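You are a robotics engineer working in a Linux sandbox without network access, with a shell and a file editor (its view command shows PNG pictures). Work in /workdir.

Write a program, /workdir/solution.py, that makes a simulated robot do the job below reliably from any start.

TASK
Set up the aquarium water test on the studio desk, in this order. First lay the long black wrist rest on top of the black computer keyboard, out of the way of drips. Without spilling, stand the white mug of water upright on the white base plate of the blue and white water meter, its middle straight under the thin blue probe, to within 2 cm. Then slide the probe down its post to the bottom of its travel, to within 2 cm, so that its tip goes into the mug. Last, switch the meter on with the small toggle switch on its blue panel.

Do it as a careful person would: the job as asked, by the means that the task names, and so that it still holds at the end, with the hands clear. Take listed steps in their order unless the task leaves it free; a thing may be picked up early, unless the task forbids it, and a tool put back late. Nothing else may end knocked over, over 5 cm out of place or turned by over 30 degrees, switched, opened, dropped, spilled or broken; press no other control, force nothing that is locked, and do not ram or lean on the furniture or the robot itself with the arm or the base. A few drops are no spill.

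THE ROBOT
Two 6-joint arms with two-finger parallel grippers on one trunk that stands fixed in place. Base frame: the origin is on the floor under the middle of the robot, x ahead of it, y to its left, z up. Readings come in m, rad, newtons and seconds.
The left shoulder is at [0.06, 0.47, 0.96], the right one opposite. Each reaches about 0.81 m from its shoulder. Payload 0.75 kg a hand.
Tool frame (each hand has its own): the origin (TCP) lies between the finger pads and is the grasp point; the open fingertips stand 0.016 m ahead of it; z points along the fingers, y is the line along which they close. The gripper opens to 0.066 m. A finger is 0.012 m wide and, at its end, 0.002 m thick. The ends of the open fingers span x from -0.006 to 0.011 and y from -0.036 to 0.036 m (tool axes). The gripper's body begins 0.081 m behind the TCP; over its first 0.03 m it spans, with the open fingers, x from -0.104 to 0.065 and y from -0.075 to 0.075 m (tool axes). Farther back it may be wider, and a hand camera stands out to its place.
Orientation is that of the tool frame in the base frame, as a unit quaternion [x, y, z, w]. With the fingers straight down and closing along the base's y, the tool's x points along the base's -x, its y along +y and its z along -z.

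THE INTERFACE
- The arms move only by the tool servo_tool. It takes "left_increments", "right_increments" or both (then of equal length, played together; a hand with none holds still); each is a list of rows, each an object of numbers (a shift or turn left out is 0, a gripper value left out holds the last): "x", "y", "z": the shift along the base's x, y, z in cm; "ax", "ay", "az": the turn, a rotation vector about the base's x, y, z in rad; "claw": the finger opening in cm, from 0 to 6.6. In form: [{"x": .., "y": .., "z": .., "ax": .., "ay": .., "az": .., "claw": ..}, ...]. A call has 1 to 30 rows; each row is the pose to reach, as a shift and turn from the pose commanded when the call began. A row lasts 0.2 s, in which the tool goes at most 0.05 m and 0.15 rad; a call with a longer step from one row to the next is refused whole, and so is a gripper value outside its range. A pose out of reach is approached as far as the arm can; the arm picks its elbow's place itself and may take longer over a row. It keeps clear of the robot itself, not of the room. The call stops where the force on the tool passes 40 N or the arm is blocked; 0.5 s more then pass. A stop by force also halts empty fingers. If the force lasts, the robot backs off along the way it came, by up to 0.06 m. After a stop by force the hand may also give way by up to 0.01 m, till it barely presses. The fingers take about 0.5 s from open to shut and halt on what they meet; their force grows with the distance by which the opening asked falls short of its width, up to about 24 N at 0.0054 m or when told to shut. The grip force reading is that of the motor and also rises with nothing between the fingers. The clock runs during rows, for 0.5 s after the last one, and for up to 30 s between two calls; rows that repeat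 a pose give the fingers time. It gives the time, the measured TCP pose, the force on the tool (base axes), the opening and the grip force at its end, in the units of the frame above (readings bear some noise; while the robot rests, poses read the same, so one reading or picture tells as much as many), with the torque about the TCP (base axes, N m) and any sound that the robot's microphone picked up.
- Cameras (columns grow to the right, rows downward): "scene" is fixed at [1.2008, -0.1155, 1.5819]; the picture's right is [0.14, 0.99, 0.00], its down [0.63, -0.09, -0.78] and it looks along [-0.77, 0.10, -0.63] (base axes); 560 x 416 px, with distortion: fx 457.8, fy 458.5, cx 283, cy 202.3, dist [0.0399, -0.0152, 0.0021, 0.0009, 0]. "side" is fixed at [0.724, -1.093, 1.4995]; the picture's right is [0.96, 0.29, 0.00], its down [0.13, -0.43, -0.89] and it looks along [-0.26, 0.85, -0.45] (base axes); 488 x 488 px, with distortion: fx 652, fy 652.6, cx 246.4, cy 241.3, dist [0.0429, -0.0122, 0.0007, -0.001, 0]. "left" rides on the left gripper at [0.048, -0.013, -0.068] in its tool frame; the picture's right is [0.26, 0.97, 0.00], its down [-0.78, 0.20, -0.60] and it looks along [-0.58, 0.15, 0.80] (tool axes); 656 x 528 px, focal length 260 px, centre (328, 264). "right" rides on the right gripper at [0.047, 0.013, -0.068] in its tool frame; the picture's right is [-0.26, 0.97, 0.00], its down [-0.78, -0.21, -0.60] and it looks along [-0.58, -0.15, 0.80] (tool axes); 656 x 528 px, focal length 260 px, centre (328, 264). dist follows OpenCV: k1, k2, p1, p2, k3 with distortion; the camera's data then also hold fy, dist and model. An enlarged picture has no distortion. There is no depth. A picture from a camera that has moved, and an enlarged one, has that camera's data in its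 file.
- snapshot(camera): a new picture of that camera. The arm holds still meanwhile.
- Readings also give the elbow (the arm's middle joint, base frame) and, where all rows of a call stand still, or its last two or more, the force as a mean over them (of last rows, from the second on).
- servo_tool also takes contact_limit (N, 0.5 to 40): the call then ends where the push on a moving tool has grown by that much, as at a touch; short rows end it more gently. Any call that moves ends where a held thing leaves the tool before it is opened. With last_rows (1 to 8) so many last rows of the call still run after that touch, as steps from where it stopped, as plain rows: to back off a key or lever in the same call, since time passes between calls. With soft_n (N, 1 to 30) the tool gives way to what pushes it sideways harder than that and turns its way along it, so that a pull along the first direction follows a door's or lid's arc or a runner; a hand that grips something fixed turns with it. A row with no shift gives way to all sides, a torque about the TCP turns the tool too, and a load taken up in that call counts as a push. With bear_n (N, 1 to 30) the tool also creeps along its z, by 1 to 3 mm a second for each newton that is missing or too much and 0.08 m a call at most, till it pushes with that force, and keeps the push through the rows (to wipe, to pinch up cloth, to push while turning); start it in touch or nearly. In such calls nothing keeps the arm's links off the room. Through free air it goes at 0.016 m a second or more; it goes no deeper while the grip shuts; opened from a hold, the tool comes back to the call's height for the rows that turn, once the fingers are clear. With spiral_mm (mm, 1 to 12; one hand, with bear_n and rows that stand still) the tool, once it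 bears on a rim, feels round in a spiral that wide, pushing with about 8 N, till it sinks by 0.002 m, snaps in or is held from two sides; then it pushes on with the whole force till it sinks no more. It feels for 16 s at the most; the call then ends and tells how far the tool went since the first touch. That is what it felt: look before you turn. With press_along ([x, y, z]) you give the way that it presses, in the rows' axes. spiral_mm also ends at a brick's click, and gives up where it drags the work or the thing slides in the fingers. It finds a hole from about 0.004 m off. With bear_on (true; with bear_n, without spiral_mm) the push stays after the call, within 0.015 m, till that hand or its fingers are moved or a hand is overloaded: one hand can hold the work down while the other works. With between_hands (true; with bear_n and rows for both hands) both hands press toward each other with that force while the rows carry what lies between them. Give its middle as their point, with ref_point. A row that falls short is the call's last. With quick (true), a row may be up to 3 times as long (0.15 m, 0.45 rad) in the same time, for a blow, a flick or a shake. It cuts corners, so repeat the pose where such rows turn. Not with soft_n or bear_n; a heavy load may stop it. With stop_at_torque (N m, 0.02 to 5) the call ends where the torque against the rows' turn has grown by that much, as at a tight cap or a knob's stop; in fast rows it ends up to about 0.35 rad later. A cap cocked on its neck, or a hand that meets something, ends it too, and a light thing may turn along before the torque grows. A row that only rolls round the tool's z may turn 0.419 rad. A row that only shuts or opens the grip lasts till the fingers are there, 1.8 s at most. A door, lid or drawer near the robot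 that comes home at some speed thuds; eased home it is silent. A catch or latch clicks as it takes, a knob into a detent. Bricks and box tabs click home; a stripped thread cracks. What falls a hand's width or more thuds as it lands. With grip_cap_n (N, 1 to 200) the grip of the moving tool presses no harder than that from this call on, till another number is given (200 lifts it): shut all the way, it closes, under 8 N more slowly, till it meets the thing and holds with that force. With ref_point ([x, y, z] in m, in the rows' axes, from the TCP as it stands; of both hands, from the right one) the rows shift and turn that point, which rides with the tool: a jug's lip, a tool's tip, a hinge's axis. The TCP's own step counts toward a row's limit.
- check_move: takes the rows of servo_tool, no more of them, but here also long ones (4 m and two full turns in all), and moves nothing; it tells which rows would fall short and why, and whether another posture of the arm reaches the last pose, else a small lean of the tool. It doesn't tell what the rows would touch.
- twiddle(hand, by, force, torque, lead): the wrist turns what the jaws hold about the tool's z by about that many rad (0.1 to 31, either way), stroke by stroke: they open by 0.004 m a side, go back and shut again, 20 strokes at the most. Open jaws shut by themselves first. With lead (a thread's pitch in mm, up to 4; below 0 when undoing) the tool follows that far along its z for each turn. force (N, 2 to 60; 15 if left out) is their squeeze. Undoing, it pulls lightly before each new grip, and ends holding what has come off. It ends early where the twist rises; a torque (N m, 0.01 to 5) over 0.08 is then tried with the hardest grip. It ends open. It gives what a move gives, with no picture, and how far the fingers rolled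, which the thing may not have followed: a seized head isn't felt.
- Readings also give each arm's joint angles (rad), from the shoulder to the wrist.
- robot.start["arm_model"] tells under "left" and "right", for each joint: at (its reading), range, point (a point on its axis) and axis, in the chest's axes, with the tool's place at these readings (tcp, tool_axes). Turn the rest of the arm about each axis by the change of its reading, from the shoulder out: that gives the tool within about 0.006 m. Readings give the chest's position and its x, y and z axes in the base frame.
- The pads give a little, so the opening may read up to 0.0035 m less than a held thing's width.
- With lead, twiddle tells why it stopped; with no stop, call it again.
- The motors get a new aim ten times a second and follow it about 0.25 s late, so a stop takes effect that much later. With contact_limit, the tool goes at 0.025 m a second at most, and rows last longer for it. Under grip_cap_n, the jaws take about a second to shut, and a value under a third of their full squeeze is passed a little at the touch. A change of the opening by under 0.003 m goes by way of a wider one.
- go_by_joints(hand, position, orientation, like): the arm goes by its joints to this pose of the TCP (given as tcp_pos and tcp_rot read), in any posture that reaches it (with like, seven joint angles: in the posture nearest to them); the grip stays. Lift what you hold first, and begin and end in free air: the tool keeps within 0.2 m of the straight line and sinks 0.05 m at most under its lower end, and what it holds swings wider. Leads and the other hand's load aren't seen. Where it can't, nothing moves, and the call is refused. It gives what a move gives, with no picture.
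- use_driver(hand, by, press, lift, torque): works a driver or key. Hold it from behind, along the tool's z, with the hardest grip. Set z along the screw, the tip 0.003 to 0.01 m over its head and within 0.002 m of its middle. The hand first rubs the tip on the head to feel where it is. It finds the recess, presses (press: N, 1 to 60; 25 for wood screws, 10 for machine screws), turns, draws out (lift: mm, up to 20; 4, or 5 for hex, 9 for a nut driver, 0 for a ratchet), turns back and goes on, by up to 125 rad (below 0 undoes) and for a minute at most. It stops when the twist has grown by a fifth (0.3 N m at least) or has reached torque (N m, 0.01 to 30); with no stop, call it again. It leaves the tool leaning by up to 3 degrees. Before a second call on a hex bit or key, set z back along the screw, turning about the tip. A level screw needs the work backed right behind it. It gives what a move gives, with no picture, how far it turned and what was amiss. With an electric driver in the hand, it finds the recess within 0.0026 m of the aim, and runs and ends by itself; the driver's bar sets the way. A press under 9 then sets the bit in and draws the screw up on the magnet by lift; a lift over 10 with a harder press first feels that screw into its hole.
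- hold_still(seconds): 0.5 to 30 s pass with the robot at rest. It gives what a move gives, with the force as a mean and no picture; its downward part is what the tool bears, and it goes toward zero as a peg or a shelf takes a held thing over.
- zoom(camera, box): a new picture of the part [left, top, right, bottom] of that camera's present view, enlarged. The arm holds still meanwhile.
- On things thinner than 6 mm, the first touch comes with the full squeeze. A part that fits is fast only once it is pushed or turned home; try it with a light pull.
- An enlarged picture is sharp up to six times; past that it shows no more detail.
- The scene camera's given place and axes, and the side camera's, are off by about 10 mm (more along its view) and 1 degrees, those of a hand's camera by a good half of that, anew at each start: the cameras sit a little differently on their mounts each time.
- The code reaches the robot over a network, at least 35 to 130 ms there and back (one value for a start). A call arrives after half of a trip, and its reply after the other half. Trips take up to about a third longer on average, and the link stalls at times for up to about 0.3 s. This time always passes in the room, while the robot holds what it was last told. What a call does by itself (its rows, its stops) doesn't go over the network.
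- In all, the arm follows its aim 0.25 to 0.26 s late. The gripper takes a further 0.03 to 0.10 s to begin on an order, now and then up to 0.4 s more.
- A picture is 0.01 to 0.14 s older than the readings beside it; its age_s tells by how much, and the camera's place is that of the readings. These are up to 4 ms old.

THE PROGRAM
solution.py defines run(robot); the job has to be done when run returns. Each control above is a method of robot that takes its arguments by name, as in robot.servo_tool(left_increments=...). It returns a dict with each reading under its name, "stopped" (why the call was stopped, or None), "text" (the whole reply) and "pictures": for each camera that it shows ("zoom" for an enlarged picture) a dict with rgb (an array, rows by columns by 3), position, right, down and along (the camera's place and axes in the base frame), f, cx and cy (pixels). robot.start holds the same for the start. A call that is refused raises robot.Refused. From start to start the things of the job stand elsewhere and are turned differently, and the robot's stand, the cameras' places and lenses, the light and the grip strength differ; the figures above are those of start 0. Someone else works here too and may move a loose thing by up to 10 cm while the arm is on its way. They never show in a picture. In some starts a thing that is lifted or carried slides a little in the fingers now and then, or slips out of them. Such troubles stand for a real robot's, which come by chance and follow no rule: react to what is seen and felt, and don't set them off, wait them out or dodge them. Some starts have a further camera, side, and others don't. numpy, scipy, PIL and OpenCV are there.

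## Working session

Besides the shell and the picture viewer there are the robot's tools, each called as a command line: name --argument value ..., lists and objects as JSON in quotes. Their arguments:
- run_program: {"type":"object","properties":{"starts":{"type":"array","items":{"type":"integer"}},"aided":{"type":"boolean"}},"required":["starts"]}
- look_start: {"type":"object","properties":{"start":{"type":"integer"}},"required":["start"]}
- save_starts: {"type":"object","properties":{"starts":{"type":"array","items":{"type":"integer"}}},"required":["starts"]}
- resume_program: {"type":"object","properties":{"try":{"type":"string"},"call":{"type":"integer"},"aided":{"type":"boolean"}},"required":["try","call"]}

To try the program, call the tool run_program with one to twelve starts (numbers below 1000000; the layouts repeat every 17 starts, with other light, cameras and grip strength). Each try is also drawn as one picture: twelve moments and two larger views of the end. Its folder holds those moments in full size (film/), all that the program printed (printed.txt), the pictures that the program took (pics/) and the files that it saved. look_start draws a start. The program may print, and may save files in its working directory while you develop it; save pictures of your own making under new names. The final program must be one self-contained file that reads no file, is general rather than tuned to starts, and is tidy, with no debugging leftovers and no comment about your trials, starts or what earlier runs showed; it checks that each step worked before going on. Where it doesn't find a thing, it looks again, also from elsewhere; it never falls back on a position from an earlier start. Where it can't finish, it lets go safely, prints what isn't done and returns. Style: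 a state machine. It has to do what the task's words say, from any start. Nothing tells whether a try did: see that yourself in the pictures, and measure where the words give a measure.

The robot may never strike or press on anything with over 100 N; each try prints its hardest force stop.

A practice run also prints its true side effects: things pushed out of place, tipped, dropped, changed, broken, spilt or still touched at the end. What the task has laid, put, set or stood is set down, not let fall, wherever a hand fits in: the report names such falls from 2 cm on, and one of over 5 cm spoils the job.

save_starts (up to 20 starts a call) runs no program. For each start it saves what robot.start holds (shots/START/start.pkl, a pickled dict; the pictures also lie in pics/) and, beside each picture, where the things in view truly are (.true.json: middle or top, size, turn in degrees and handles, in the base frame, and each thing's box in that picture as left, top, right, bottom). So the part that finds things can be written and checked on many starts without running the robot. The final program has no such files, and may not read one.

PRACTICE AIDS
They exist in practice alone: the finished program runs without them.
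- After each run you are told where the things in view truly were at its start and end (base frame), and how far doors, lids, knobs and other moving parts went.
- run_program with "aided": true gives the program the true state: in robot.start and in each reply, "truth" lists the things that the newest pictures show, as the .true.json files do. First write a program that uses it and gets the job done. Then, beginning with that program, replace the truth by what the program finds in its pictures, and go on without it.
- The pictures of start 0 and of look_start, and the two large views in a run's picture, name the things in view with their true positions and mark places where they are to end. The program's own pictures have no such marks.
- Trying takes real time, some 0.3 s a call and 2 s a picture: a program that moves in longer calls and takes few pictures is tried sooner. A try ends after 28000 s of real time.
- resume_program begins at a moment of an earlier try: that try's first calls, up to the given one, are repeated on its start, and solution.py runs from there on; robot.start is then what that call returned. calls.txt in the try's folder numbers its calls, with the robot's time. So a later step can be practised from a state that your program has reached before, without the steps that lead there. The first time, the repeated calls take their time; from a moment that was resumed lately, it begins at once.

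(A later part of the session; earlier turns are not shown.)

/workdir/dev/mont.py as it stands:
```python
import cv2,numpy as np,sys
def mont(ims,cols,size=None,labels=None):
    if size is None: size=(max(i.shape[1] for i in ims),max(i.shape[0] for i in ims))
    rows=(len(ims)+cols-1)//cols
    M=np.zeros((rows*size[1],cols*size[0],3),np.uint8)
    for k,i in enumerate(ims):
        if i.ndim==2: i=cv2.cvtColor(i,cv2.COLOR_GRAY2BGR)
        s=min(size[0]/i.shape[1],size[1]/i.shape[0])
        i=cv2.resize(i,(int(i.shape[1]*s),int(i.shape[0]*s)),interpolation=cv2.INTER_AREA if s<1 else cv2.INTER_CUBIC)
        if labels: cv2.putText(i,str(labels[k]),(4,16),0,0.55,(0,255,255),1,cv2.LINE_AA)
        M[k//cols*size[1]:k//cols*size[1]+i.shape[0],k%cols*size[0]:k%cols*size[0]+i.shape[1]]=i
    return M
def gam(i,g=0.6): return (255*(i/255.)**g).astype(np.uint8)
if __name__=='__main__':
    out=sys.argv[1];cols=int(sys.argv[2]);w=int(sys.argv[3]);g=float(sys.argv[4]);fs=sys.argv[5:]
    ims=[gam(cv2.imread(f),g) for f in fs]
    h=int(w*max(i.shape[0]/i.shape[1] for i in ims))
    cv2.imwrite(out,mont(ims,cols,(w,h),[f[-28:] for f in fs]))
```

View /workdir/dev/m1.png

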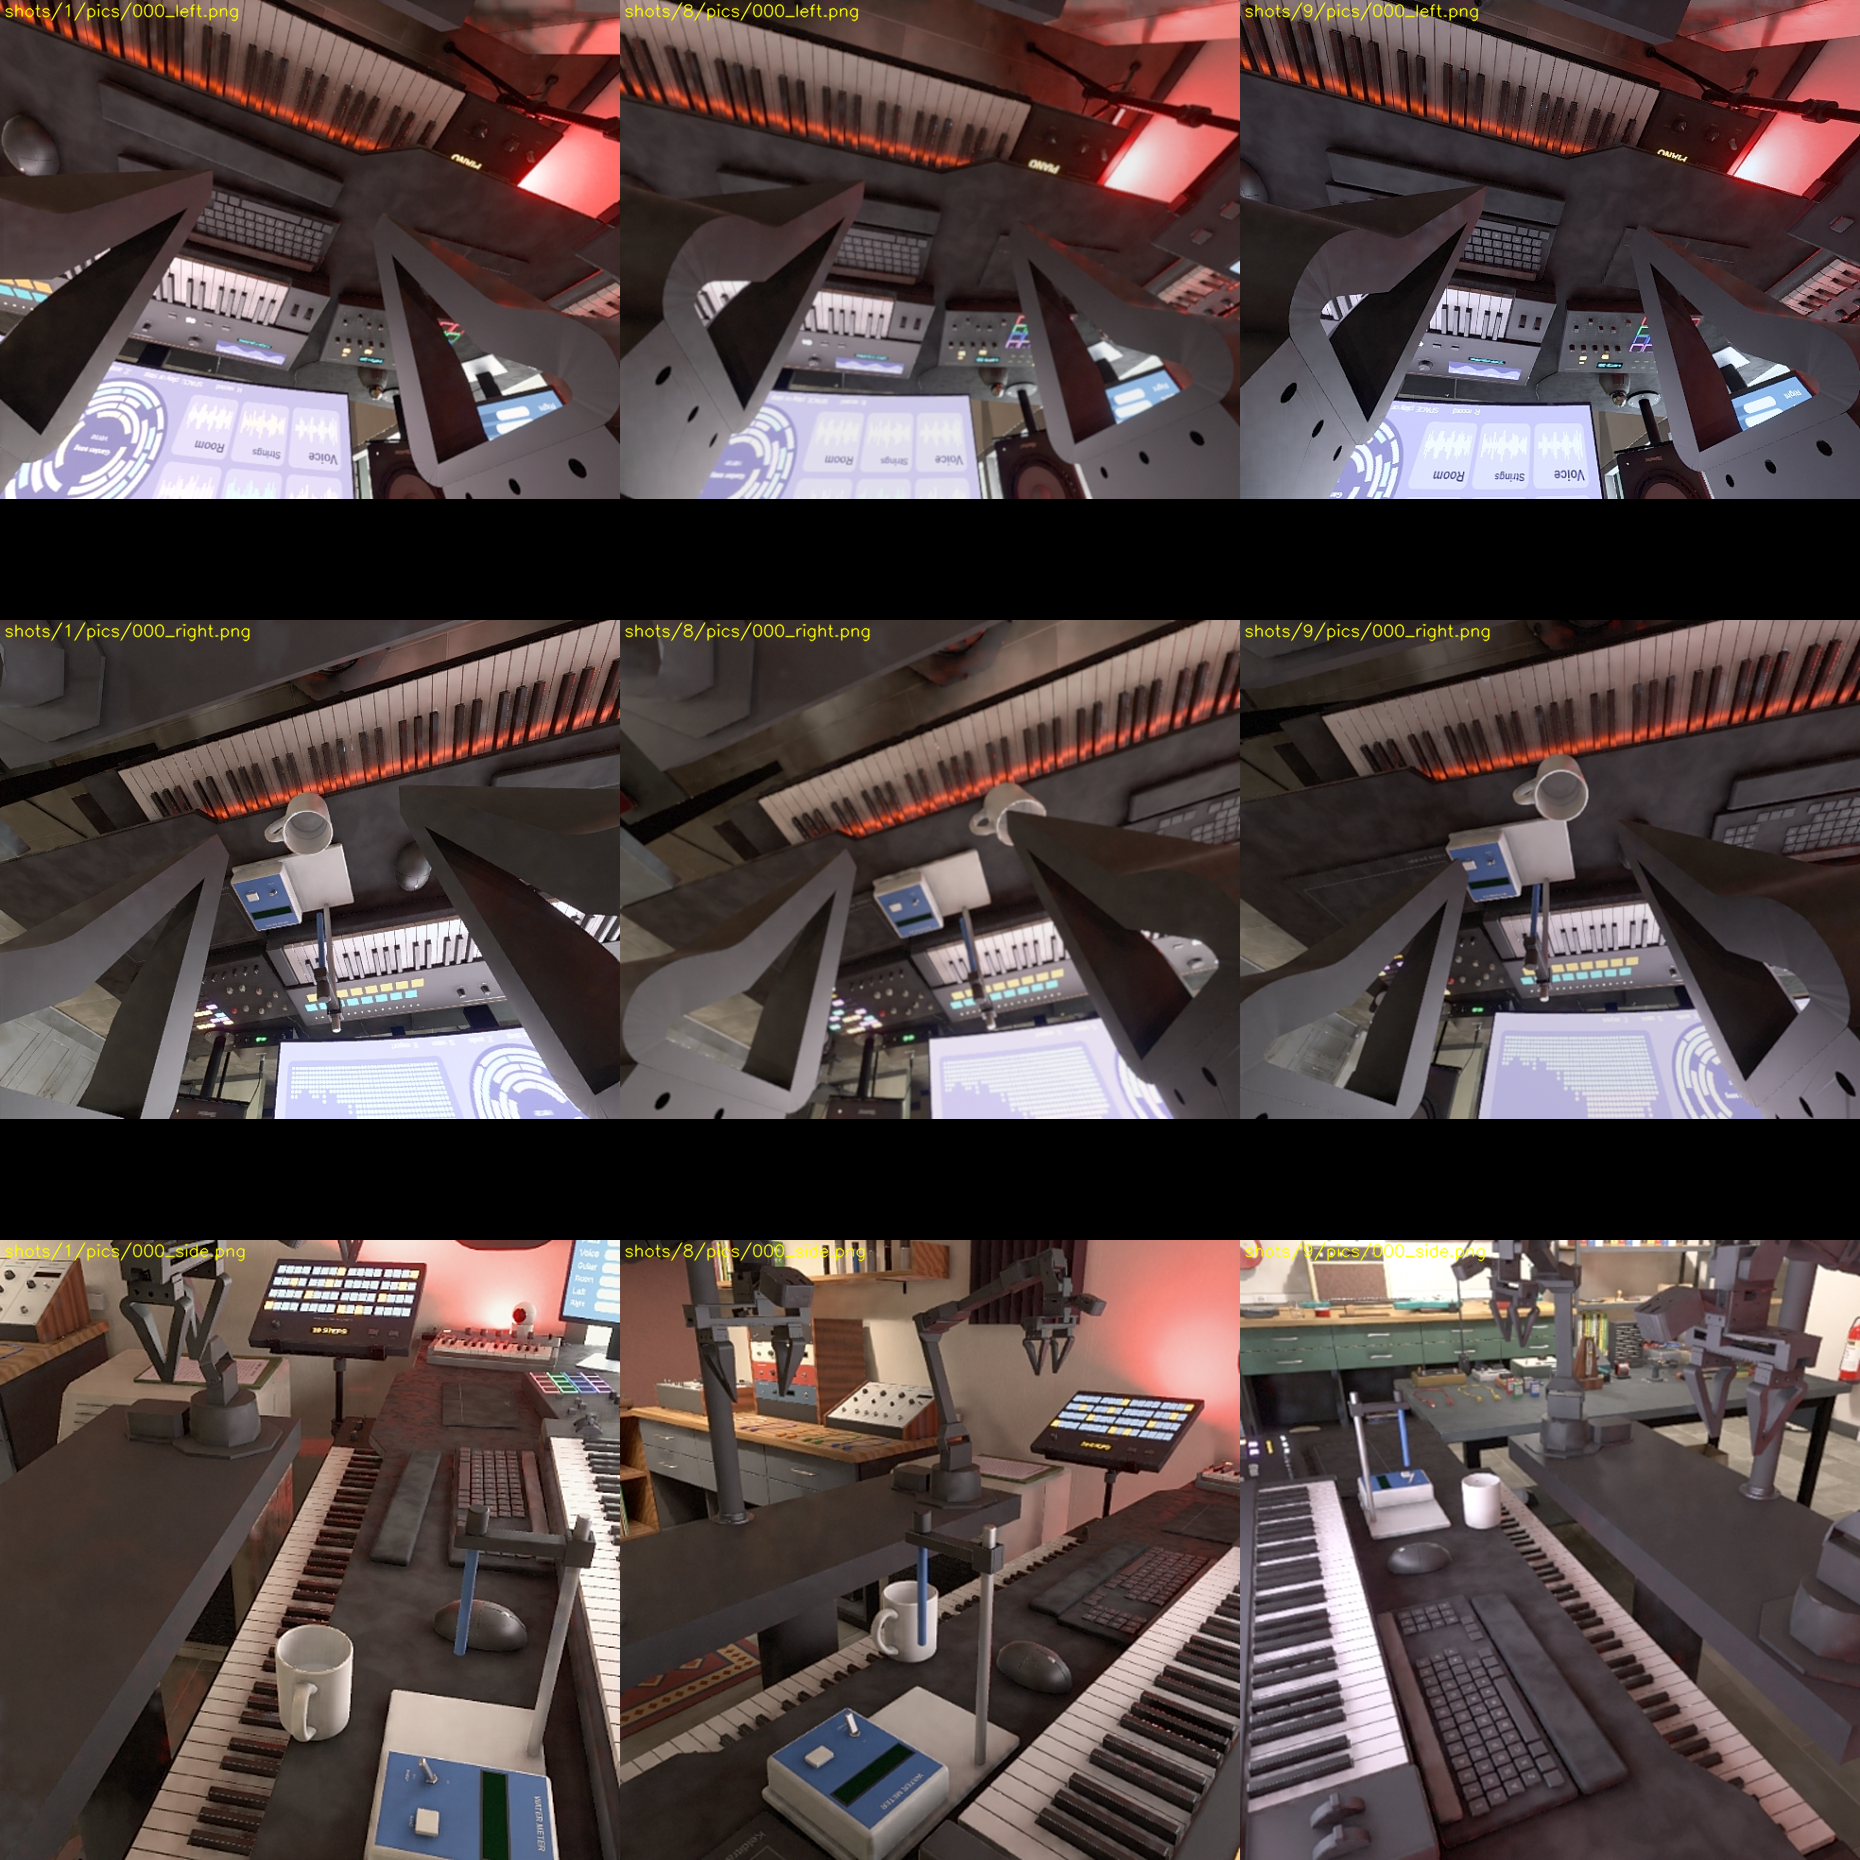

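```bash
cd /workdir; cat > dev/base.py <<'E'
import numpy as np, cv2, pickle, os, time
from scipy.spatial.transform import Rotation as Rot
np.set_printoptions(precision=4,suppress=True,linewidth=160)
DOWN=np.array([[-1.,0,0],[0,1,0],[0,0,-1]])
def rz(a): return Rot.from_rotvec([0,0,np.radians(a)]).as_matrix()
def ry(a): return Rot.from_rotvec([0,np.radians(a),0]).as_matrix()
def rx(a): return Rot.from_rotvec([np.radians(a),0,0]).as_matrix()
class Rig:
    def __init__(s,robot):
        s.r=robot; s.last=robot.start; s.log=[('start',{},robot.start)]; s.truth={}; s.note(robot.start)
    def note(s,rep):
        for t in rep.get('truth',[]) if isinstance(rep.get('truth',[]),list) else rep['truth'].get('things',[]): s.truth[t['name']]=t
    def call(s,name,tag='',**k):
        t=time.time(); rep=getattr(s.r,name)(**k)
        s.log.append((name+':'+tag,k,rep)); s.note(rep)
        if 'left_tcp_pos' in rep: s.last=rep
        if rep.get('stopped'): print('  stopped',name,tag,rep['stopped'])
        return rep
    def pose(s,h): return np.array(s.last[h+'_tcp_pos']),Rot.from_quat(s.last[h+'_tcp_rot']).as_matrix()
    def by(s,h,d,w=(0,0,0),claw=None,v=0.03,hold=0,**k):
        d=np.array(d,float);w=np.array(w,float)
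        n=int(max(1,np.ceil(np.linalg.norm(d)/v),np.ceil(np.linalg.norm(w)/0.1)))
        n=min(n,30-hold)
        rows=[]
        for i in list(range(1,n+1))+[n]*hold:
            f=i/n; r=dict(zip('xyz',map(float,d*f*100))); r.update(zip(('ax','ay','az'),map(float,w*f)))
            if claw is not None: r['claw']=claw
            rows.append(r)
        return s.call('servo_tool',**{h+'_increments':rows},**k)
    def to(s,h,p,R=None,**k):
        p0,R0=s.pose(h)
        if R is None: R=R0
        rep=s.by(h,np.array(p)-p0,Rot.from_matrix(R@R0.T).as_rotvec(),**k)
        p1,R1=s.pose(h)
        print(h,'to',np.array(p),'err mm',((p1-p)*1000).round(1),'deg',np.degrees(Rot.from_matrix(R1@R.T).as_rotvec()).round(1),'F',rep[h+'_contact_force'],'t',rep['t'],'pics',list(rep.get('pictures',{})))
        return rep
    def snap(s,c,tag=''): return s.call('snapshot',tag,camera=c)
    def zoom(s,c,box,tag=''): return s.call('zoom',tag,camera=c,box=[int(b) for b in box])
    def save(s): pickle.dump(s.log,open('log.pkl','wb'))
def proj(p,X):
    d=np.array(X)-p['position']; z=d@p['along']
    return np.array([p['cx']+p['f']*(d@p['right'])/z,p['cy']+p['f']*(d@p['down'])/z])
E
cat dev/base.py > solution.py; cat >> solution.py <<'E'
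def run(robot):
    g=Rig(robot); print(os.getcwd()); print(type(robot.start.get('truth')), list(robot.start))
    try:
        S=np.array(g.truth['water meter sample stand']['top']); M=np.array(g.truth['mug']['centre']); W=np.array(g.truth['wrist rest']['centre'])
        for c in ('scene','side'):
            for X,h in ((S+[0,-0.05,0.1],90),(S+[-0.02,-0.09,0.05],35),(M,45),(S+[0.03,0,0.2],55)):
                u=proj(robot.start['pictures'][c],X)
                H,Wd=robot.start['pictures'][c]['rgb'].shape[:2]
                r=g.zoom(c,[max(0,u[0]-h),max(0,u[1]-h),min(Wd,u[0]+h),min(H,u[1]+h)])
        print(r['text']); print({k:(v.shape if k=='rgb' else v) for k,v in r['pictures']['zoom'].items()})
        r=g.to('left',[W[0],W[1],1.1],DOWN); print(r['text']); g.snap('left')
        for z in (1.0,0.93,0.87,0.84):
            g.to('left',[W[0],W[1],z],DOWN); g.snap('left')
        g.to('left',[W[0],W[1],0.95],DOWN)
        for z in (0.95,0.87,0.84):
            g.to('left',[W[0],W[1],z],rz(90)@DOWN); g.snap('left')
        g.to('left',[W[0],W[1],1.05],rz(90)@DOWN)
        g.to('left',[W[0]+0.05,W[1],1.1],ry(25)@DOWN); g.snap('left')
        g.to('right',[S[0]-0.15,S[1]-0.05,1.1],DOWN); g.snap('right')
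        g.to('right',[S[0]-0.15,S[1]-0.09,1.0],DOWN); g.snap('right')
        g.to('right',[S[0]-0.1,S[1]-0.12,0.93],DOWN); g.snap('right')
        g.zoom('right',[200,100,460,360])
        g.to('right',[S[0]-0.15,S[1],1.0],ry(-30)@DOWN,claw=0); g.snap('right')
        g.to('right',[M[0]-0.02,M[1],1.0],DOWN,claw=3); g.snap('right')
        g.to('right',[M[0]-0.02,M[1],0.93],DOWN,claw=6.6); g.snap('right')
    finally: g.save()
E
```

```text
(no output)
```

run_program --starts '[0]' --aided true

```text
start 0: the program ran to its end; ended at 33 s after 41 calls; force stops 0; side effects: none; picture: runs/002_start0/film.png
truly, at the start (base frame, m): wrist rest middle [0.469, 0.352, 0.798], turned -93.0 degrees; computer keyboard middle [0.625, 0.272, 0.801], turned -89.0 degrees; mug middle [0.469, -0.145, 0.837], turned -90.0 degrees; water meter sample stand top [0.57, -0.296, 0.802], turned -90.0 degrees; water meter probe middle [0.598, -0.296, 1.03], slid to 0.0011 (shut 0.0, open 0.103); water meter power switch middle [0.549, -0.386, 0.854], turned to -0.0 degrees (shut 0.0, open 50.0); stage piano f sharp one key middle [0.377, 0.465, 0.736], turned to -0.0 degrees (shut 0.0, open 3.0); stage piano g sharp one key middle [0.377, 0.438, 0.736], turned to -0.0 degrees (shut 0.0, open 3.0); stage piano d sharp one key middle [0.377, 0.507, 0.736], turned to -0.0 degrees (shut 0.0, open 3.0); stage piano f one key middle [0.34, 0.476, 0.728], turned to -0.0 degrees (shut 0.0, open 3.0); stage piano g one key middle [0.34, 0.451, 0.728], turned to -0.0 degrees (shut 0.0, open 3.0); stage piano e one key middle [0.341, 0.495, 0.728], turned to -0.0 degrees (shut 0.0, open 3.0); stage piano a sharp one key middle [0.377, 0.412, 0.736], turned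 to -0.0 degrees (shut 0.0, open 3.0); stage piano a one key middle [0.34, 0.426, 0.728], turned to -0.0 degrees (shut 0.0, open 3.0); stage piano c sharp one key middle [0.377, 0.535, 0.736], turned to -0.0 degrees (shut 0.0, open 3.0); stage piano d one key middle [0.342, 0.521, 0.728], turned to -0.0 degrees (shut 0.0, open 3.0)
truly, at the end (base frame, m): wrist rest middle [0.469, 0.352, 0.798], turned -93.0 degrees; computer keyboard middle [0.625, 0.272, 0.801], turned -89.0 degrees; mug middle [0.469, -0.145, 0.837], turned -90.0 degrees; water meter sample stand top [0.57, -0.296, 0.802], turned -90.0 degrees; water meter probe middle [0.598, -0.296, 1.03], slid to 0.0011 (shut 0.0, open 0.103); water meter power switch middle [0.549, -0.386, 0.854], turned to -0.0 degrees (shut 0.0, open 50.0); computer mouse middle [0.6, -0.095, 0.811], turned -98.0 degrees; stage piano d sharp five key middle [0.377, -0.154, 0.736], turned to -0.0 degrees (shut 0.0, open 3.0); stage piano c sharp five key middle [0.377, -0.126, 0.736], turned to -0.0 degrees (shut 0.0, open 3.0); stage piano f sharp five key middle [0.377, -0.196, 0.736], turned to -0.0 degrees (shut 0.0, open 3.0); stage piano a sharp four key middle [0.377, -0.084, 0.736], turned to -0.0 degrees (shut 0.0, open 3.0); stage piano g sharp five key middle [0.377, -0.223, 0.736], turned to -0.0 degrees (shut 0.0, open 3.0); stage piano g sharp four key middle [0.377, -0.057, 0.736], turned to -0.0 degrees (shut 0.0, open 3.0); stage piano d five key middle [0.342, -0.14, 0.728], turned to -0.0 degrees (shut 0.0, open 3.0); stage piano e five key middle [0.341, -0.166, 0.728], turned to -0.0 degrees (shut 0.0, open 3.0); stage piano c five key middle [0.341, -0.114, 0.728], turned to -0.0 degrees (shut 0.0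, open 3.0)
truly, parts that move: water meter probe slides from 0 (shut) to 103 (open) mm: 1.1 at the start, 1.1 to 1.1 on the way, 1.1 at the end; water meter power switch turns from 0 (shut) to 50 (open) degrees: -0 at the start, -0 to -0 on the way, -0 at the end; stage piano f sharp one key turns from 0 (shut) to 3 (open) degrees: -0 at the start, -0 to -0 on the way, -0 at the end; stage piano g sharp one key turns from 0 (shut) to 3 (open) degrees: -0 at the start, -0 to -0 on the way, -0 at the end; stage piano d sharp one key turns from 0 (shut) to 3 (open) degrees: -0 at the start, -0 to -0 on the way, -0 at the end; stage piano f one key turns from 0 (shut) to 3 (open) degrees: -0 at the start, -0 to -0 on the way, -0 at the end; stage piano g one key turns from 0 (shut) to 3 (open) degrees: -0 at the start, -0 to -0 on the way, -0 at the end; stage piano e one key turns from 0 (shut) to 3 (open) degrees: -0 at the start, -0 to -0 on the way, -0 at the end
994]
left_tcp_rot: [0.001, 1.0, 0.002, -0.003]
left_contact_force: [-15.8, 6.0, -9.8]
left_ft_torque: [-0.08, 0.11, -0.04]
left_gripper_width: 0.0659
left_gripper_force: 0.0
left_joint angles: [0.279, 0.244, 0.0, 1.117, -0.002, 1.787, 0.276]
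left_elbow: [0.1837, 0.4358, 1.2371]
right_tcp_pos: [0.2793, -0.2177, 1.1677]
right_tcp_rot: [-0.001, 1.0, -0.003, -0.003]
right_contact_force: [1.4, 2.4, 4.5]
right_ft_torque: [-0.26, 0.13, -0.04]
right_gripper_width: 0.0659
right_gripper_force: 0.0
right_joint angles: [0.855, -0.012, 0.0, 1.22, 0.002, 1.944, 0.853]
right_elbow: [0.097, -0.4271, 1.2595]
left joints allow a turn about the tool's z of: [3.316, -2.618]
chest position: [0.0001, -0.0, 0.96]
chest axes: [[1.0, 0.0, 0.0], [0.0, 1.0, 0.0], [0.0, 0.0, 1.0]]
left to [0.469 0.352 1.   ] err mm [ 1.9 -0.2  0.5] deg [ 0.1 -0.1 -0.1] F [5.6, -0.5, 4.9] t 4.8 pics []
left to [0.469 0.352 0.93 ] err mm [-1.4 -1.7  2.8] deg [-0.2 -0.7 -0.1] F [3.1, 0.8, 7.5] t 6.3 pics []
left to [0.469 0.352 0.87 ] err mm [ 0.9 -1.5  1.4] deg [-0.1 -0.1  0.2] F [2.6, -1.3, 6.4] t 7.6 pics []
left to [0.469 0.352 0.84 ] err mm [-0.1 -0.1 -2.3] deg [-0.1  0.   0.1] F [2.5, -1.0, 6.0] t 8.8 pics []
left to [0.469 0.352 0.95 ] err mm [ -4.6   2.1 -20.4] deg [0.8 2.5 0.1] F [0.0, -0.9, -7.9] t 10.3 pics []
left to [0.469 0.352 0.95 ] err mm [3.  1.3 4.1] deg [ 3.3  1.7 -0.6] F [-3.1, 0.4, -6.9] t 14.1 pics []
left to [0.469 0.352 0.87 ] err mm [ 1.4 -2.8 19.2] deg [-0.2 -1.9  0.5] F [1.4, -1.4, 6.4] t 15.4 pics []
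left to [0.469 0.352 0.84 ] err mm [-0.2  1.5 -1.5] deg [-0.2 -0.4 -0.2] F [1.9, -1.7, 5.8] t 16.6 pics []
left to [0.469 0.352 1.05 ] err mm [  3.    0.8 -22. ] deg [0.6 2.7 0.2] F [1.4, -0.2, -8.2] t 19.0 pics []
left to [0.519 0.352 1.1  ] err mm [-21.3  -1.  -12.2] deg [ 6.1 -6.8 34.9] F [-27.4, 4.3, -13.5] t 21.8 pics []
right to [ 0.42  -0.346  1.1  ] err mm [-4.3 -1.2  4.1] deg [0.5 0.1 0. ] F [-7.4, -2.8, -1.4] t 23.9 pics []
right to [ 0.42  -0.386  1.   ] err mm [ 4.7 -0.6 -1.2] deg [0.3 0.3 0.1] F [7.1, 2.9, 5.2] t 25.5 pics []
right to [ 0.47  -0.416  0.93 ] err mm [-5.1  0.  -0.3] deg [-0.2  0.  -0.3] F [-9.1, -1.6, 1.1] t 26.8 pics []
right to [ 0.42  -0.296  1.   ] err mm [  3.8  -0.2 -10.6] deg [-0.8  1.   0. ] F [12.6, 9.0, 2.3] t 29.1 pics []
right to [ 0.449 -0.145  1.   ] err mm [-2.3 -3.1  6.2] deg [ 0.3 -1.6 -0.3] F [-15.3, -14.3, -7.3] t 31.0 pics []
right to [ 0.449 -0.145  0.93 ] err mm [0.9 2.  5.2] deg [ 0.  -0.3  0.1] F [3.2, 3.4, 6.6] t 32.4 pics []
```

```bash
cd /workdir; ls runs/002_start0 runs/002_start0/pics | tr '\n' ' '; head -c 1500 runs/002_start0/printed.txt; grep -n "zoom\|'f'" runs/002_start0/printed.txt | head; head -12 runs/002_start0/calls.txt | cut -c1-200; python3 dev/mont.py dev/m1.png 4 450 0.7 runs/002_start0/pics/00[1-8]*zoom*.png
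```

```text
runs/002_start0: calls.txt film film.png log.pkl pics printed.txt solution.py  runs/002_start0/pics: 000_left.json 000_left.png 000_right.json 000_right.png 000_scene.json 000_scene.png 000_side.json 000_side.png 001_zoom.json 001_zoom.png 002_zoom.json 002_zoom.png 003_zoom.json 003_zoom.png 004_zoom.json 004_zoom.png 005_zoom.json 005_zoom.png 006_zoom.json 006_zoom.png 007_zoom.json 007_zoom.png 008_zoom.json 008_zoom.png 010_left.json 010_left.png 012_left.json 012_left.png 015_left.json 015_left.png 017_left.json 017_left.png 019_left.json 019_left.png 023_left.json 023_left.png 025_left.json 025_left.png 027_left.json 027_left.png 031_left.json 031_left.png 033_right.json 033_right.png 035_right.json 035_right.png 038_right.json 038_right.png 039_zoom.json 039_zoom.png 041_right.json 041_right.png 043_right.json 043_right.png 046_right.json 046_right.png /workdir/runs/002_start0
<class 'list'> ['stopped', 'text', 't', 'left_tcp_pos', 'left_tcp_rot', 'left_contact_force', 'left_ft_torque', 'left_gripper_width', 'left_gripper_force', 'left_joint angles', 'left_elbow', 'right_tcp_pos', 'right_tcp_rot', 'right_contact_force', 'right_ft_torque', 'right_gripper_width', 'right_gripper_force', 'right_joint angles', 'right_elbow', 'chest position', 'chest axes', 'truth', 'pictures', 'arm_model']
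4.44 times; it has an f, cx and cy of its own
{'position': array([ 0.724 , -1.093 ,  1.4995]), 'right': array([0.9558, 0.2939, 0.    ]), 'down': array([ 0.1316, -0.428 , -0.8942]), 'along': array([-0.2628,  0.8547, -0.4477]), 'f': 2896.6, 'cx': -109.4, 'cy': -25.0, 'age_s': 0.032, 'rgb': (488, 488, 3)}
left to [0.469 0.352 1.1  ] err mm [-2.9  1.6 -0.6] deg [ 0.2  0.3 -0.1] F [-15.8, 6.0, -9.8] t 3.1 pics []
t: 3.1
left_tcp_pos: [0.4661, 0.3536, 1.0994]
left_tcp_rot: [0.001, 1.0, 0.002, -0.003]
left_contact_force: [-15.8, 6.0, -9.8]
left_ft_torque: [-0.08, 0.11, -0.04]
left_gripper_width: 0.0659
left_gripper_force: 0.0
left_joint angles: [0.279, 0.244, 0.0, 1.117, -0.002, 1.787, 0.276]
left_elbow: [0.1837, 0.4358, 1.2371]
right_tcp_pos: [0.2793, -0.2177, 1.1677]
right_tcp_rot: [-0.001, 1.0, -0.003, -0.003]
right_contact_force: [1.4, 2.4, 4.5]
right_ft_torque: [-0.26, 0.13, -0.04]
right_gripper_width: 0.0659
right_gripper_force: 0.0
right_joint angles: [0.855, -0.012, 0.0, 1.22, 0.002, 1.944, 0.853]
right_elbow: [0.097, -0.4271, 1.2595]
left jo4:{'position': array([ 0.724 , -1.093 ,  1.4995]), 'right': array([0.9558, 0.2939, 0.    ]), 'down': array([ 0.1316, -0.428 , -0.8942]), 'along': array([-0.2628,  0.8547, -0.4477]), 'f': 2896.6, 'cx': -109.4, 'cy': -25.0, 'age_s': 0.032, 'rgb': (488, 488, 3)}
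1 0.1 s zoom
2 0.2 s zoom
3 0.3 s zoom
4 0.5 s zoom
5 0.6 s zoom
6 0.7 s zoom
7 0.8 s zoom
8 0.9 s zoom
9 3.1 s servo_tool
10 3.2 s snapshot
11 4.8 s servo_tool
12 4.9 s snapshot
```

View /workdir/dev/m1.png

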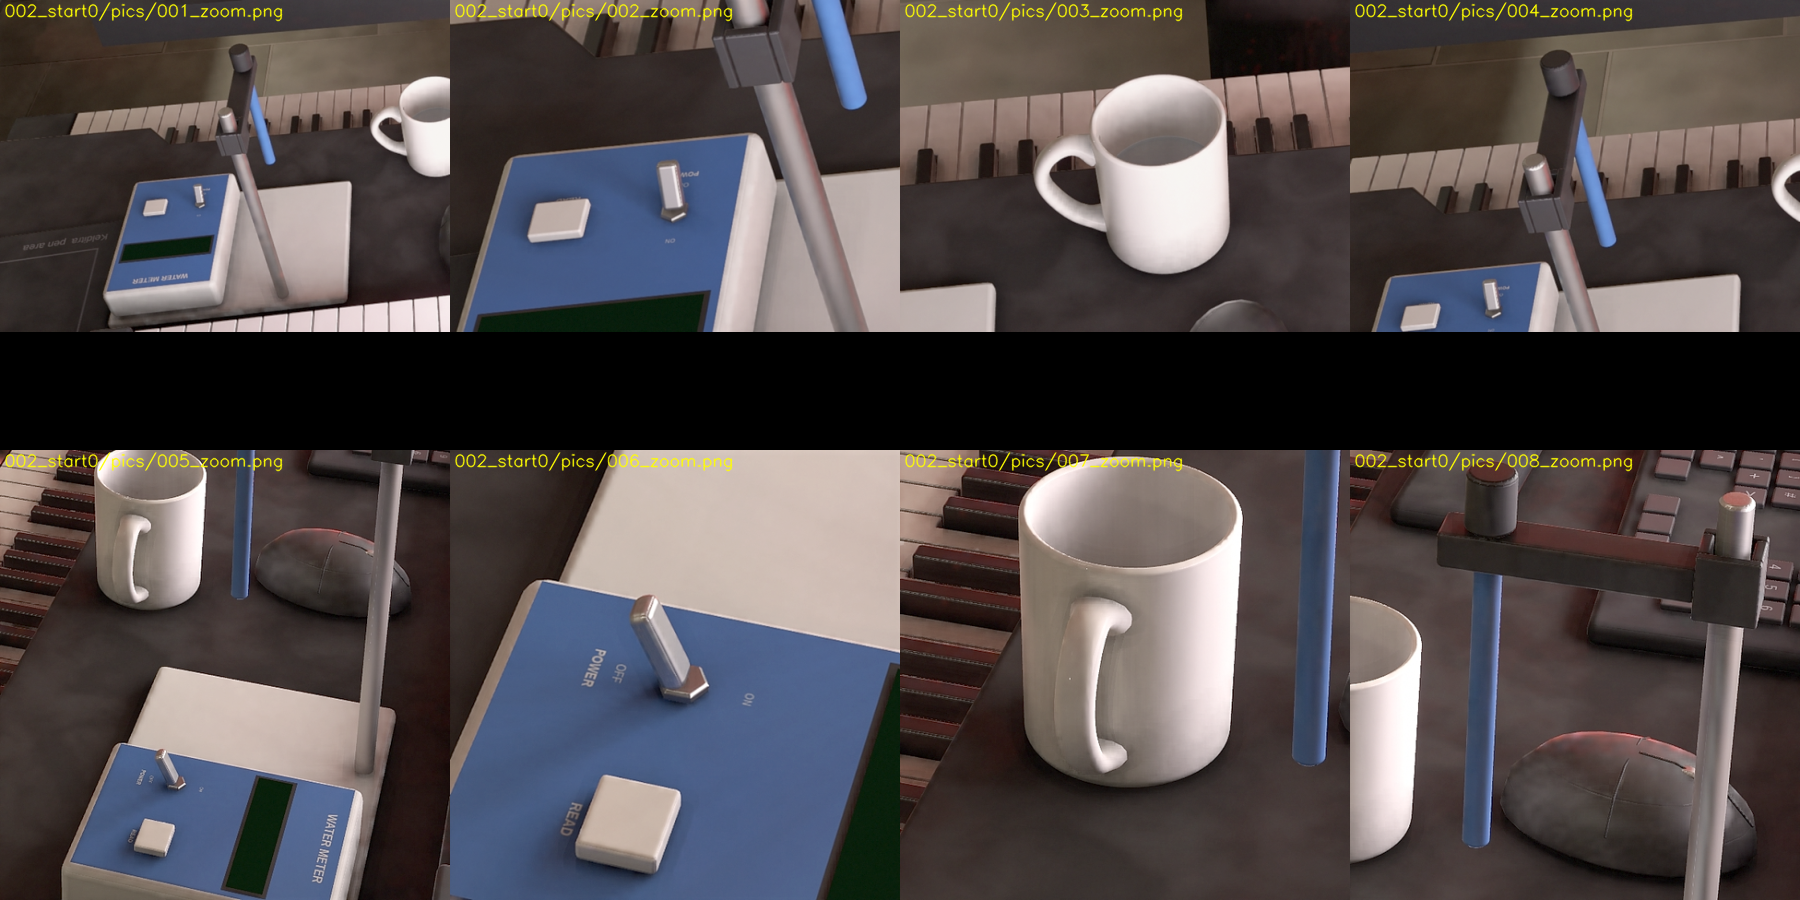

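```bash
cd /workdir; python3 dev/mont.py dev/m1.png 3 600 0.6 runs/002_start0/pics/0{10,12,15,17,19,23,25,27,31}_left.png;  python3 dev/mont.py dev/m2.png 3 600 0.7 runs/002_start0/pics/0{33_right,35_right,38_right,41_right,43_right,46_right}.png
```

```text
(no output)
```

View /workdir/dev/m1.png

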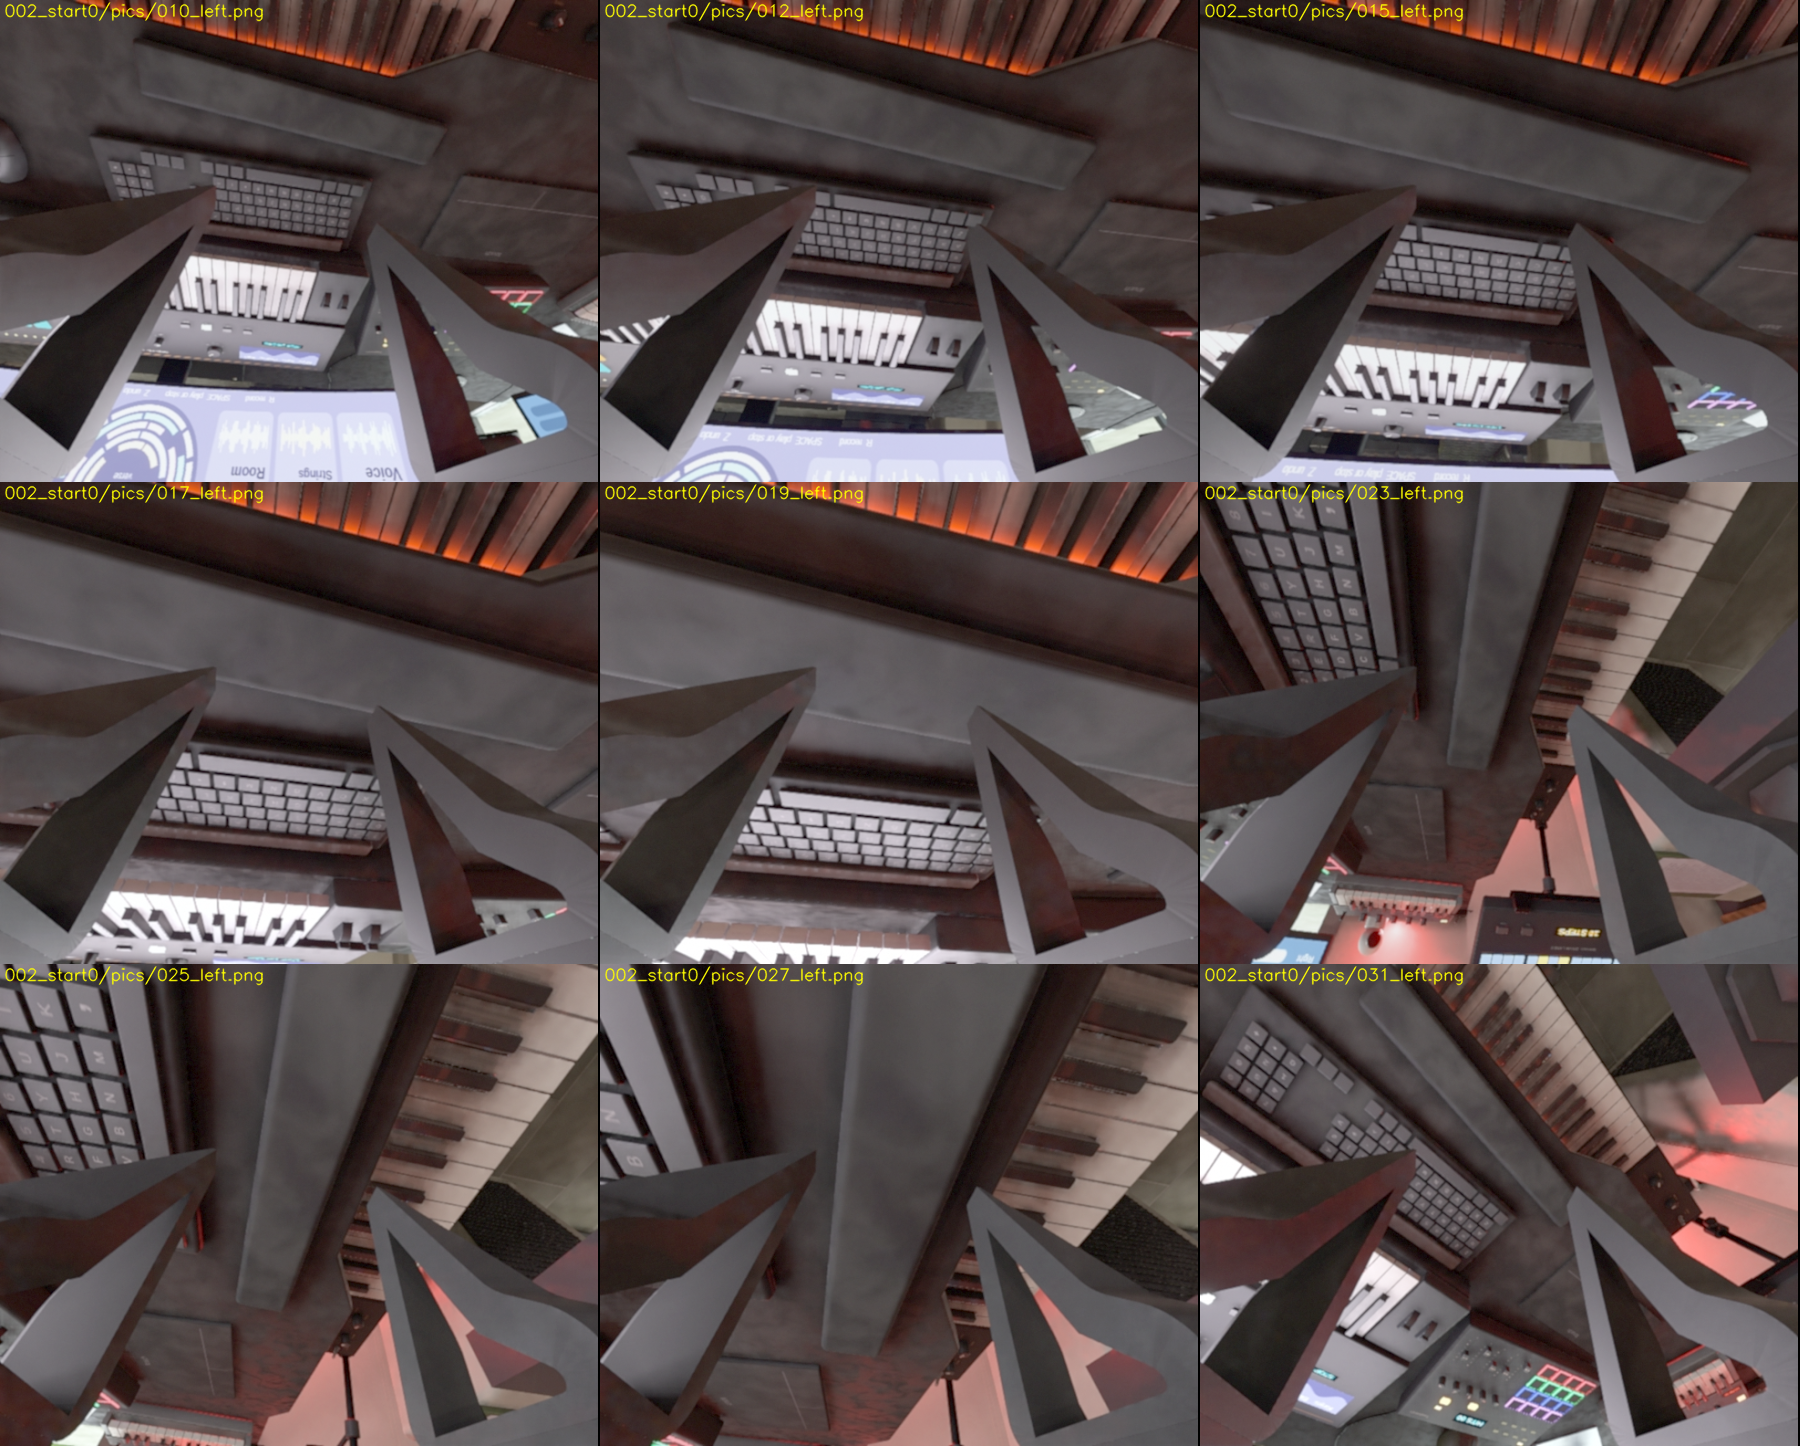

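View /workdir/dev/m2.png

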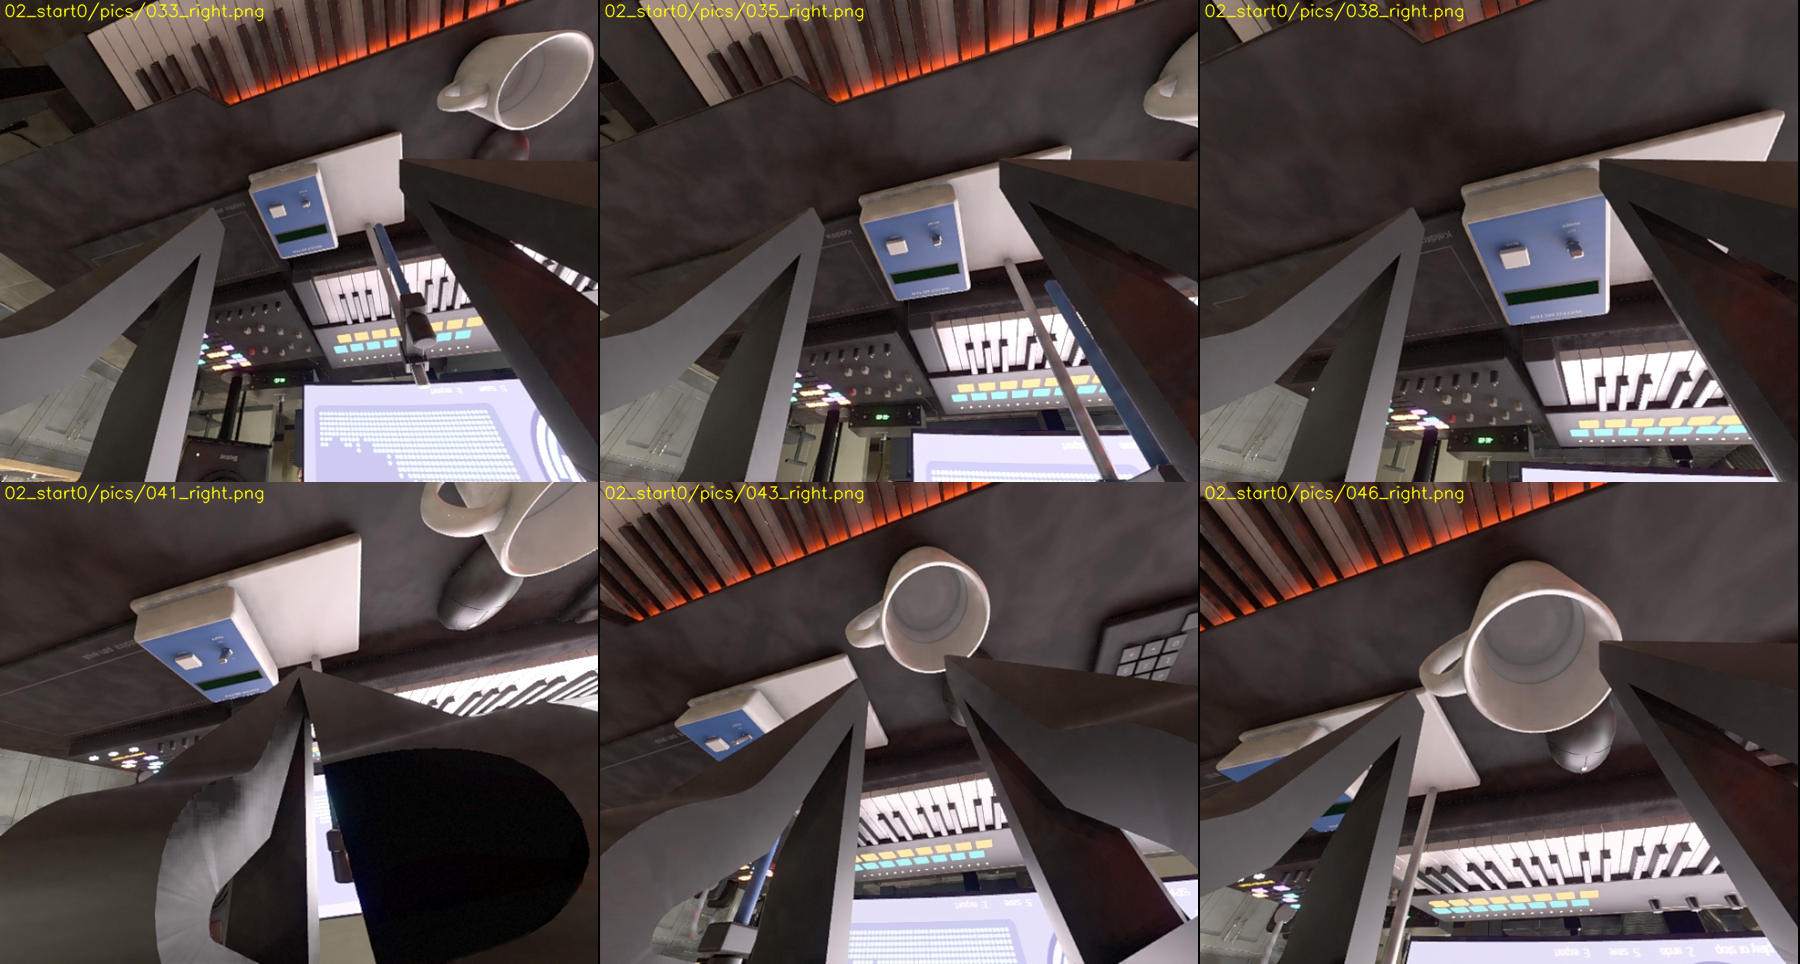

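```bash
cd /workdir; cat > dev/kin.py <<'E'
import numpy as np
from scipy.spatial.transform import Rotation as Rot
J6=[0,1,3,4,5,6]
class Kin:
    def __init__(s,start,h):
        m=start['arm_model'][h]; c=np.array(start['chest position'])
        s.at=np.array(m['at'])[J6]; s.rng=np.array(m['range'])[J6]; s.pt=np.array(m['point'])[J6]+c; s.ax=np.array(m['axis'])[J6]
        s.ax/=np.linalg.norm(s.ax,axis=1)[:,None]
        s.tcp=np.array(m['tcp'])+c; s.R=Rot.from_matrix(np.array(m['tool_axes']).T).as_matrix()
    def fk(s,q):
        R=np.eye(3);t=np.zeros(3);P=[];A=[]
        Rs=Rot.from_rotvec(s.ax*(q-s.at)[:,None]).as_matrix()
        for i in range(6):
            P.append(R@s.pt[i]+t);A.append(R@s.ax[i])
            t=t+R@(s.pt[i]-Rs[i]@s.pt[i]);R=R@Rs[i]
        p=R@s.tcp+t;P=np.array(P);A=np.array(A)
        s.P=P
        return p,R@s.R,np.vstack([np.cross(A,p-P).T,A.T])
    def ik(s,p,R,q):
        q=np.array(q,float)
        for _ in range(60):
            p0,R0,J=s.fk(q);e=np.r_[p-p0,Rot.from_matrix(R@R0.T).as_rotvec()]
            if np.abs(e).max()<1e-6:break
            d=np.linalg.solve(J.T@J+1e-6*np.eye(6),J.T@e); q+=d/max(1,np.abs(d).max()/0.3)
        return q
E
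cat > dev/an1.py <<'E'
import sys,pickle; sys.path.insert(0,'dev')
from kin import *
np.set_printoptions(precision=2,suppress=True,linewidth=200)
L=pickle.load(open(sys.argv[1]+'/log.pkl','rb')); st=L[0][2]
for h in ('left','right'):
    K=Kin(st,h); pc=np.array(st[h+'_tcp_pos']); Rc=Rot.from_quat(st[h+'_tcp_rot']).as_matrix(); qp=np.array(st[h+'_joint angles'])[J6]
    for n,k,r in L[1:]:
        if h+'_increments' not in k: continue
        row=k[h+'_increments'][-1]
        pc=pc+np.array([row[a] for a in 'xyz'])/100; Rc=Rot.from_rotvec([row[a] for a in('ax','ay','az')]).as_matrix()@Rc
        q=np.array(r[h+'_joint angles'])[J6]; p,R,J=K.fk(q); qc=K.ik(pc,Rc,q)
        tau=J.T@np.r_[r[h+'_contact_force'],r[h+'_ft_torque']]
        print(h[0],'fkerr',(p-r[h+'_tcp_pos'])*1000,'dq',(q-qp),'qc-q mrad',((qc-q)*1000).round(0),'tau',tau); qp=q
E
python3 dev/an1.py runs/002_start0
```

```text
l fkerr [0.27 0.41 0.09] dq [ 0.28  0.58 -0.44 -0.   -0.13  0.28] qc-q mrad [  2.   8. -14.   2.  -0.   4.] tau [-0.56  1.88  5.26 -0.16  3.44 -0.04]
l fkerr [ 0.14 -0.01  0.34] dq [ 0.   -0.    0.33  0.   -0.34  0.  ] qc-q mrad [ 1.  1. -1.  4. -5.  3.] tau [-0.46 -1.52 -2.41 -0.18 -0.75 -0.  ]
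l fkerr [-0.44 -0.   -0.74] dq [ 0.    0.04  0.18  0.   -0.23  0.  ] qc-q mrad [ -5.  13. -13.   5.   5.  -0.] tau [-0.61 -2.95 -2.65 -0.4  -0.25 -0.09]
l fkerr [-0.13  0.01 -0.62] dq [-0.    0.1   0.08  0.   -0.16  0.  ] qc-q mrad [-6. 14. -9.  3.  4. -5.] tau [ 0.18 -2.66 -2.34  0.12 -0.24  0.04]
l fkerr [ 0.12  0.62 -0.03] dq [-0.    0.05  0.04  0.   -0.09 -0.  ] qc-q mrad [ -4.  11. -12.   1.  10.  -7.] tau [ 0.03 -2.51 -2.1   0.11 -0.16  0.09]
l fkerr [-0.21  0.14  0.08] dq [ 0.   -0.12 -0.14 -0.    0.31  0.  ] qc-q mrad [ -4. -22. -32.   1.  18.  -7.] tau [ 0.32  2.96  1.73  0.25 -0.48  0.04]
l fkerr [ 0.06 -0.12 -0.13] dq [ 0.02  0.   -0.08 -0.05  0.08  1.59] qc-q mrad [ -4. -31.  -5.  11. -11.   2.] tau [ 0.25  2.59  2.4   0.23  0.16 -0.04]
l fkerr [ 0.47 -0.22  0.35] dq [-0.01  0.03  0.19  0.04 -0.29  0.  ] qc-q mrad [-11.   3.  14.  17. -29. -19.] tau [ 0.41 -2.54 -2.01  0.09 -0.07 -0.  ]
l fkerr [-0.15  0.39 -0.14] dq [-0.01  0.09  0.05  0.01 -0.11 -0.03] qc-q mrad [ -7.   8.  -2.  18. -13. -15.] tau [ 0.46 -2.42 -1.96  0.15 -0.14  0.01]
l fkerr [ 0.14 -0.44 -0.28] dq [ 0.   -0.15 -0.44  0.    0.64  0.01] qc-q mrad [ -3. -42.  -4.  10.  -8.   0.] tau [-0.07  3.29  1.77 -0.12 -0.68 -0.01]
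l fkerr [ 0.32  0.13 -0.42] dq [-0.08  0.34 -0.73  0.2   0.58 -0.94] qc-q mrad [   5.  318. -600.   -6.  473. -569.] tau [ 1.24  2.22  5.05 -0.04  4.33  0.08]
r fkerr [-0.15 -0.03  0.04] dq [-0.53  0.08  0.12  0.01 -0.21 -0.52] qc-q mrad [ 3. 15. -7. -9. -7.  2.] tau [-0.14 -0.27  1.95 -0.14  1.93  0.05]
r fkerr [0.37 0.75 0.41] dq [-0.11  0.    0.35  0.   -0.35 -0.11] qc-q mrad [ 11.  -2.  11. -17. -13.  18.] tau [ 0.4  -1.3  -3.11  0.33 -1.15  0.06]
r fkerr [-0.11 -0.04  0.18] dq [-0.09  0.17  0.01 -0.01 -0.18 -0.08] qc-q mrad [  8.  15. -14. -13.  -7.   9.] tau [-0.21  0.23  2.93  0.05  2.24  0.05]
r fkerr [ 0.49 -0.02  0.33] dq [ 0.45 -0.31  0.28 -0.38 -0.36  0.64] qc-q mrad [ 10. -14.  -5. -20.   2.  18.] tau [ 0.95 -0.1  -4.71 -0.25 -2.61  0.03]
r fkerr [-0.04 -0.11 -0.18] dq [ 0.12  0.59 -0.97  0.37  0.75 -0.07] qc-q mrad [  3.  28. -56.  -1.  29.   0.] tau [-0.63  2.52  5.93 -0.3   4.02  0.03]
r fkerr [-0.3   0.15  0.35] dq [ 0.    0.06  0.14  0.01 -0.18 -0.01] qc-q mrad [ -0.  23. -29.   2.  14.  -1.] tau [ 0.3  -3.1  -2.73 -0.   -0.56 -0.02]
```

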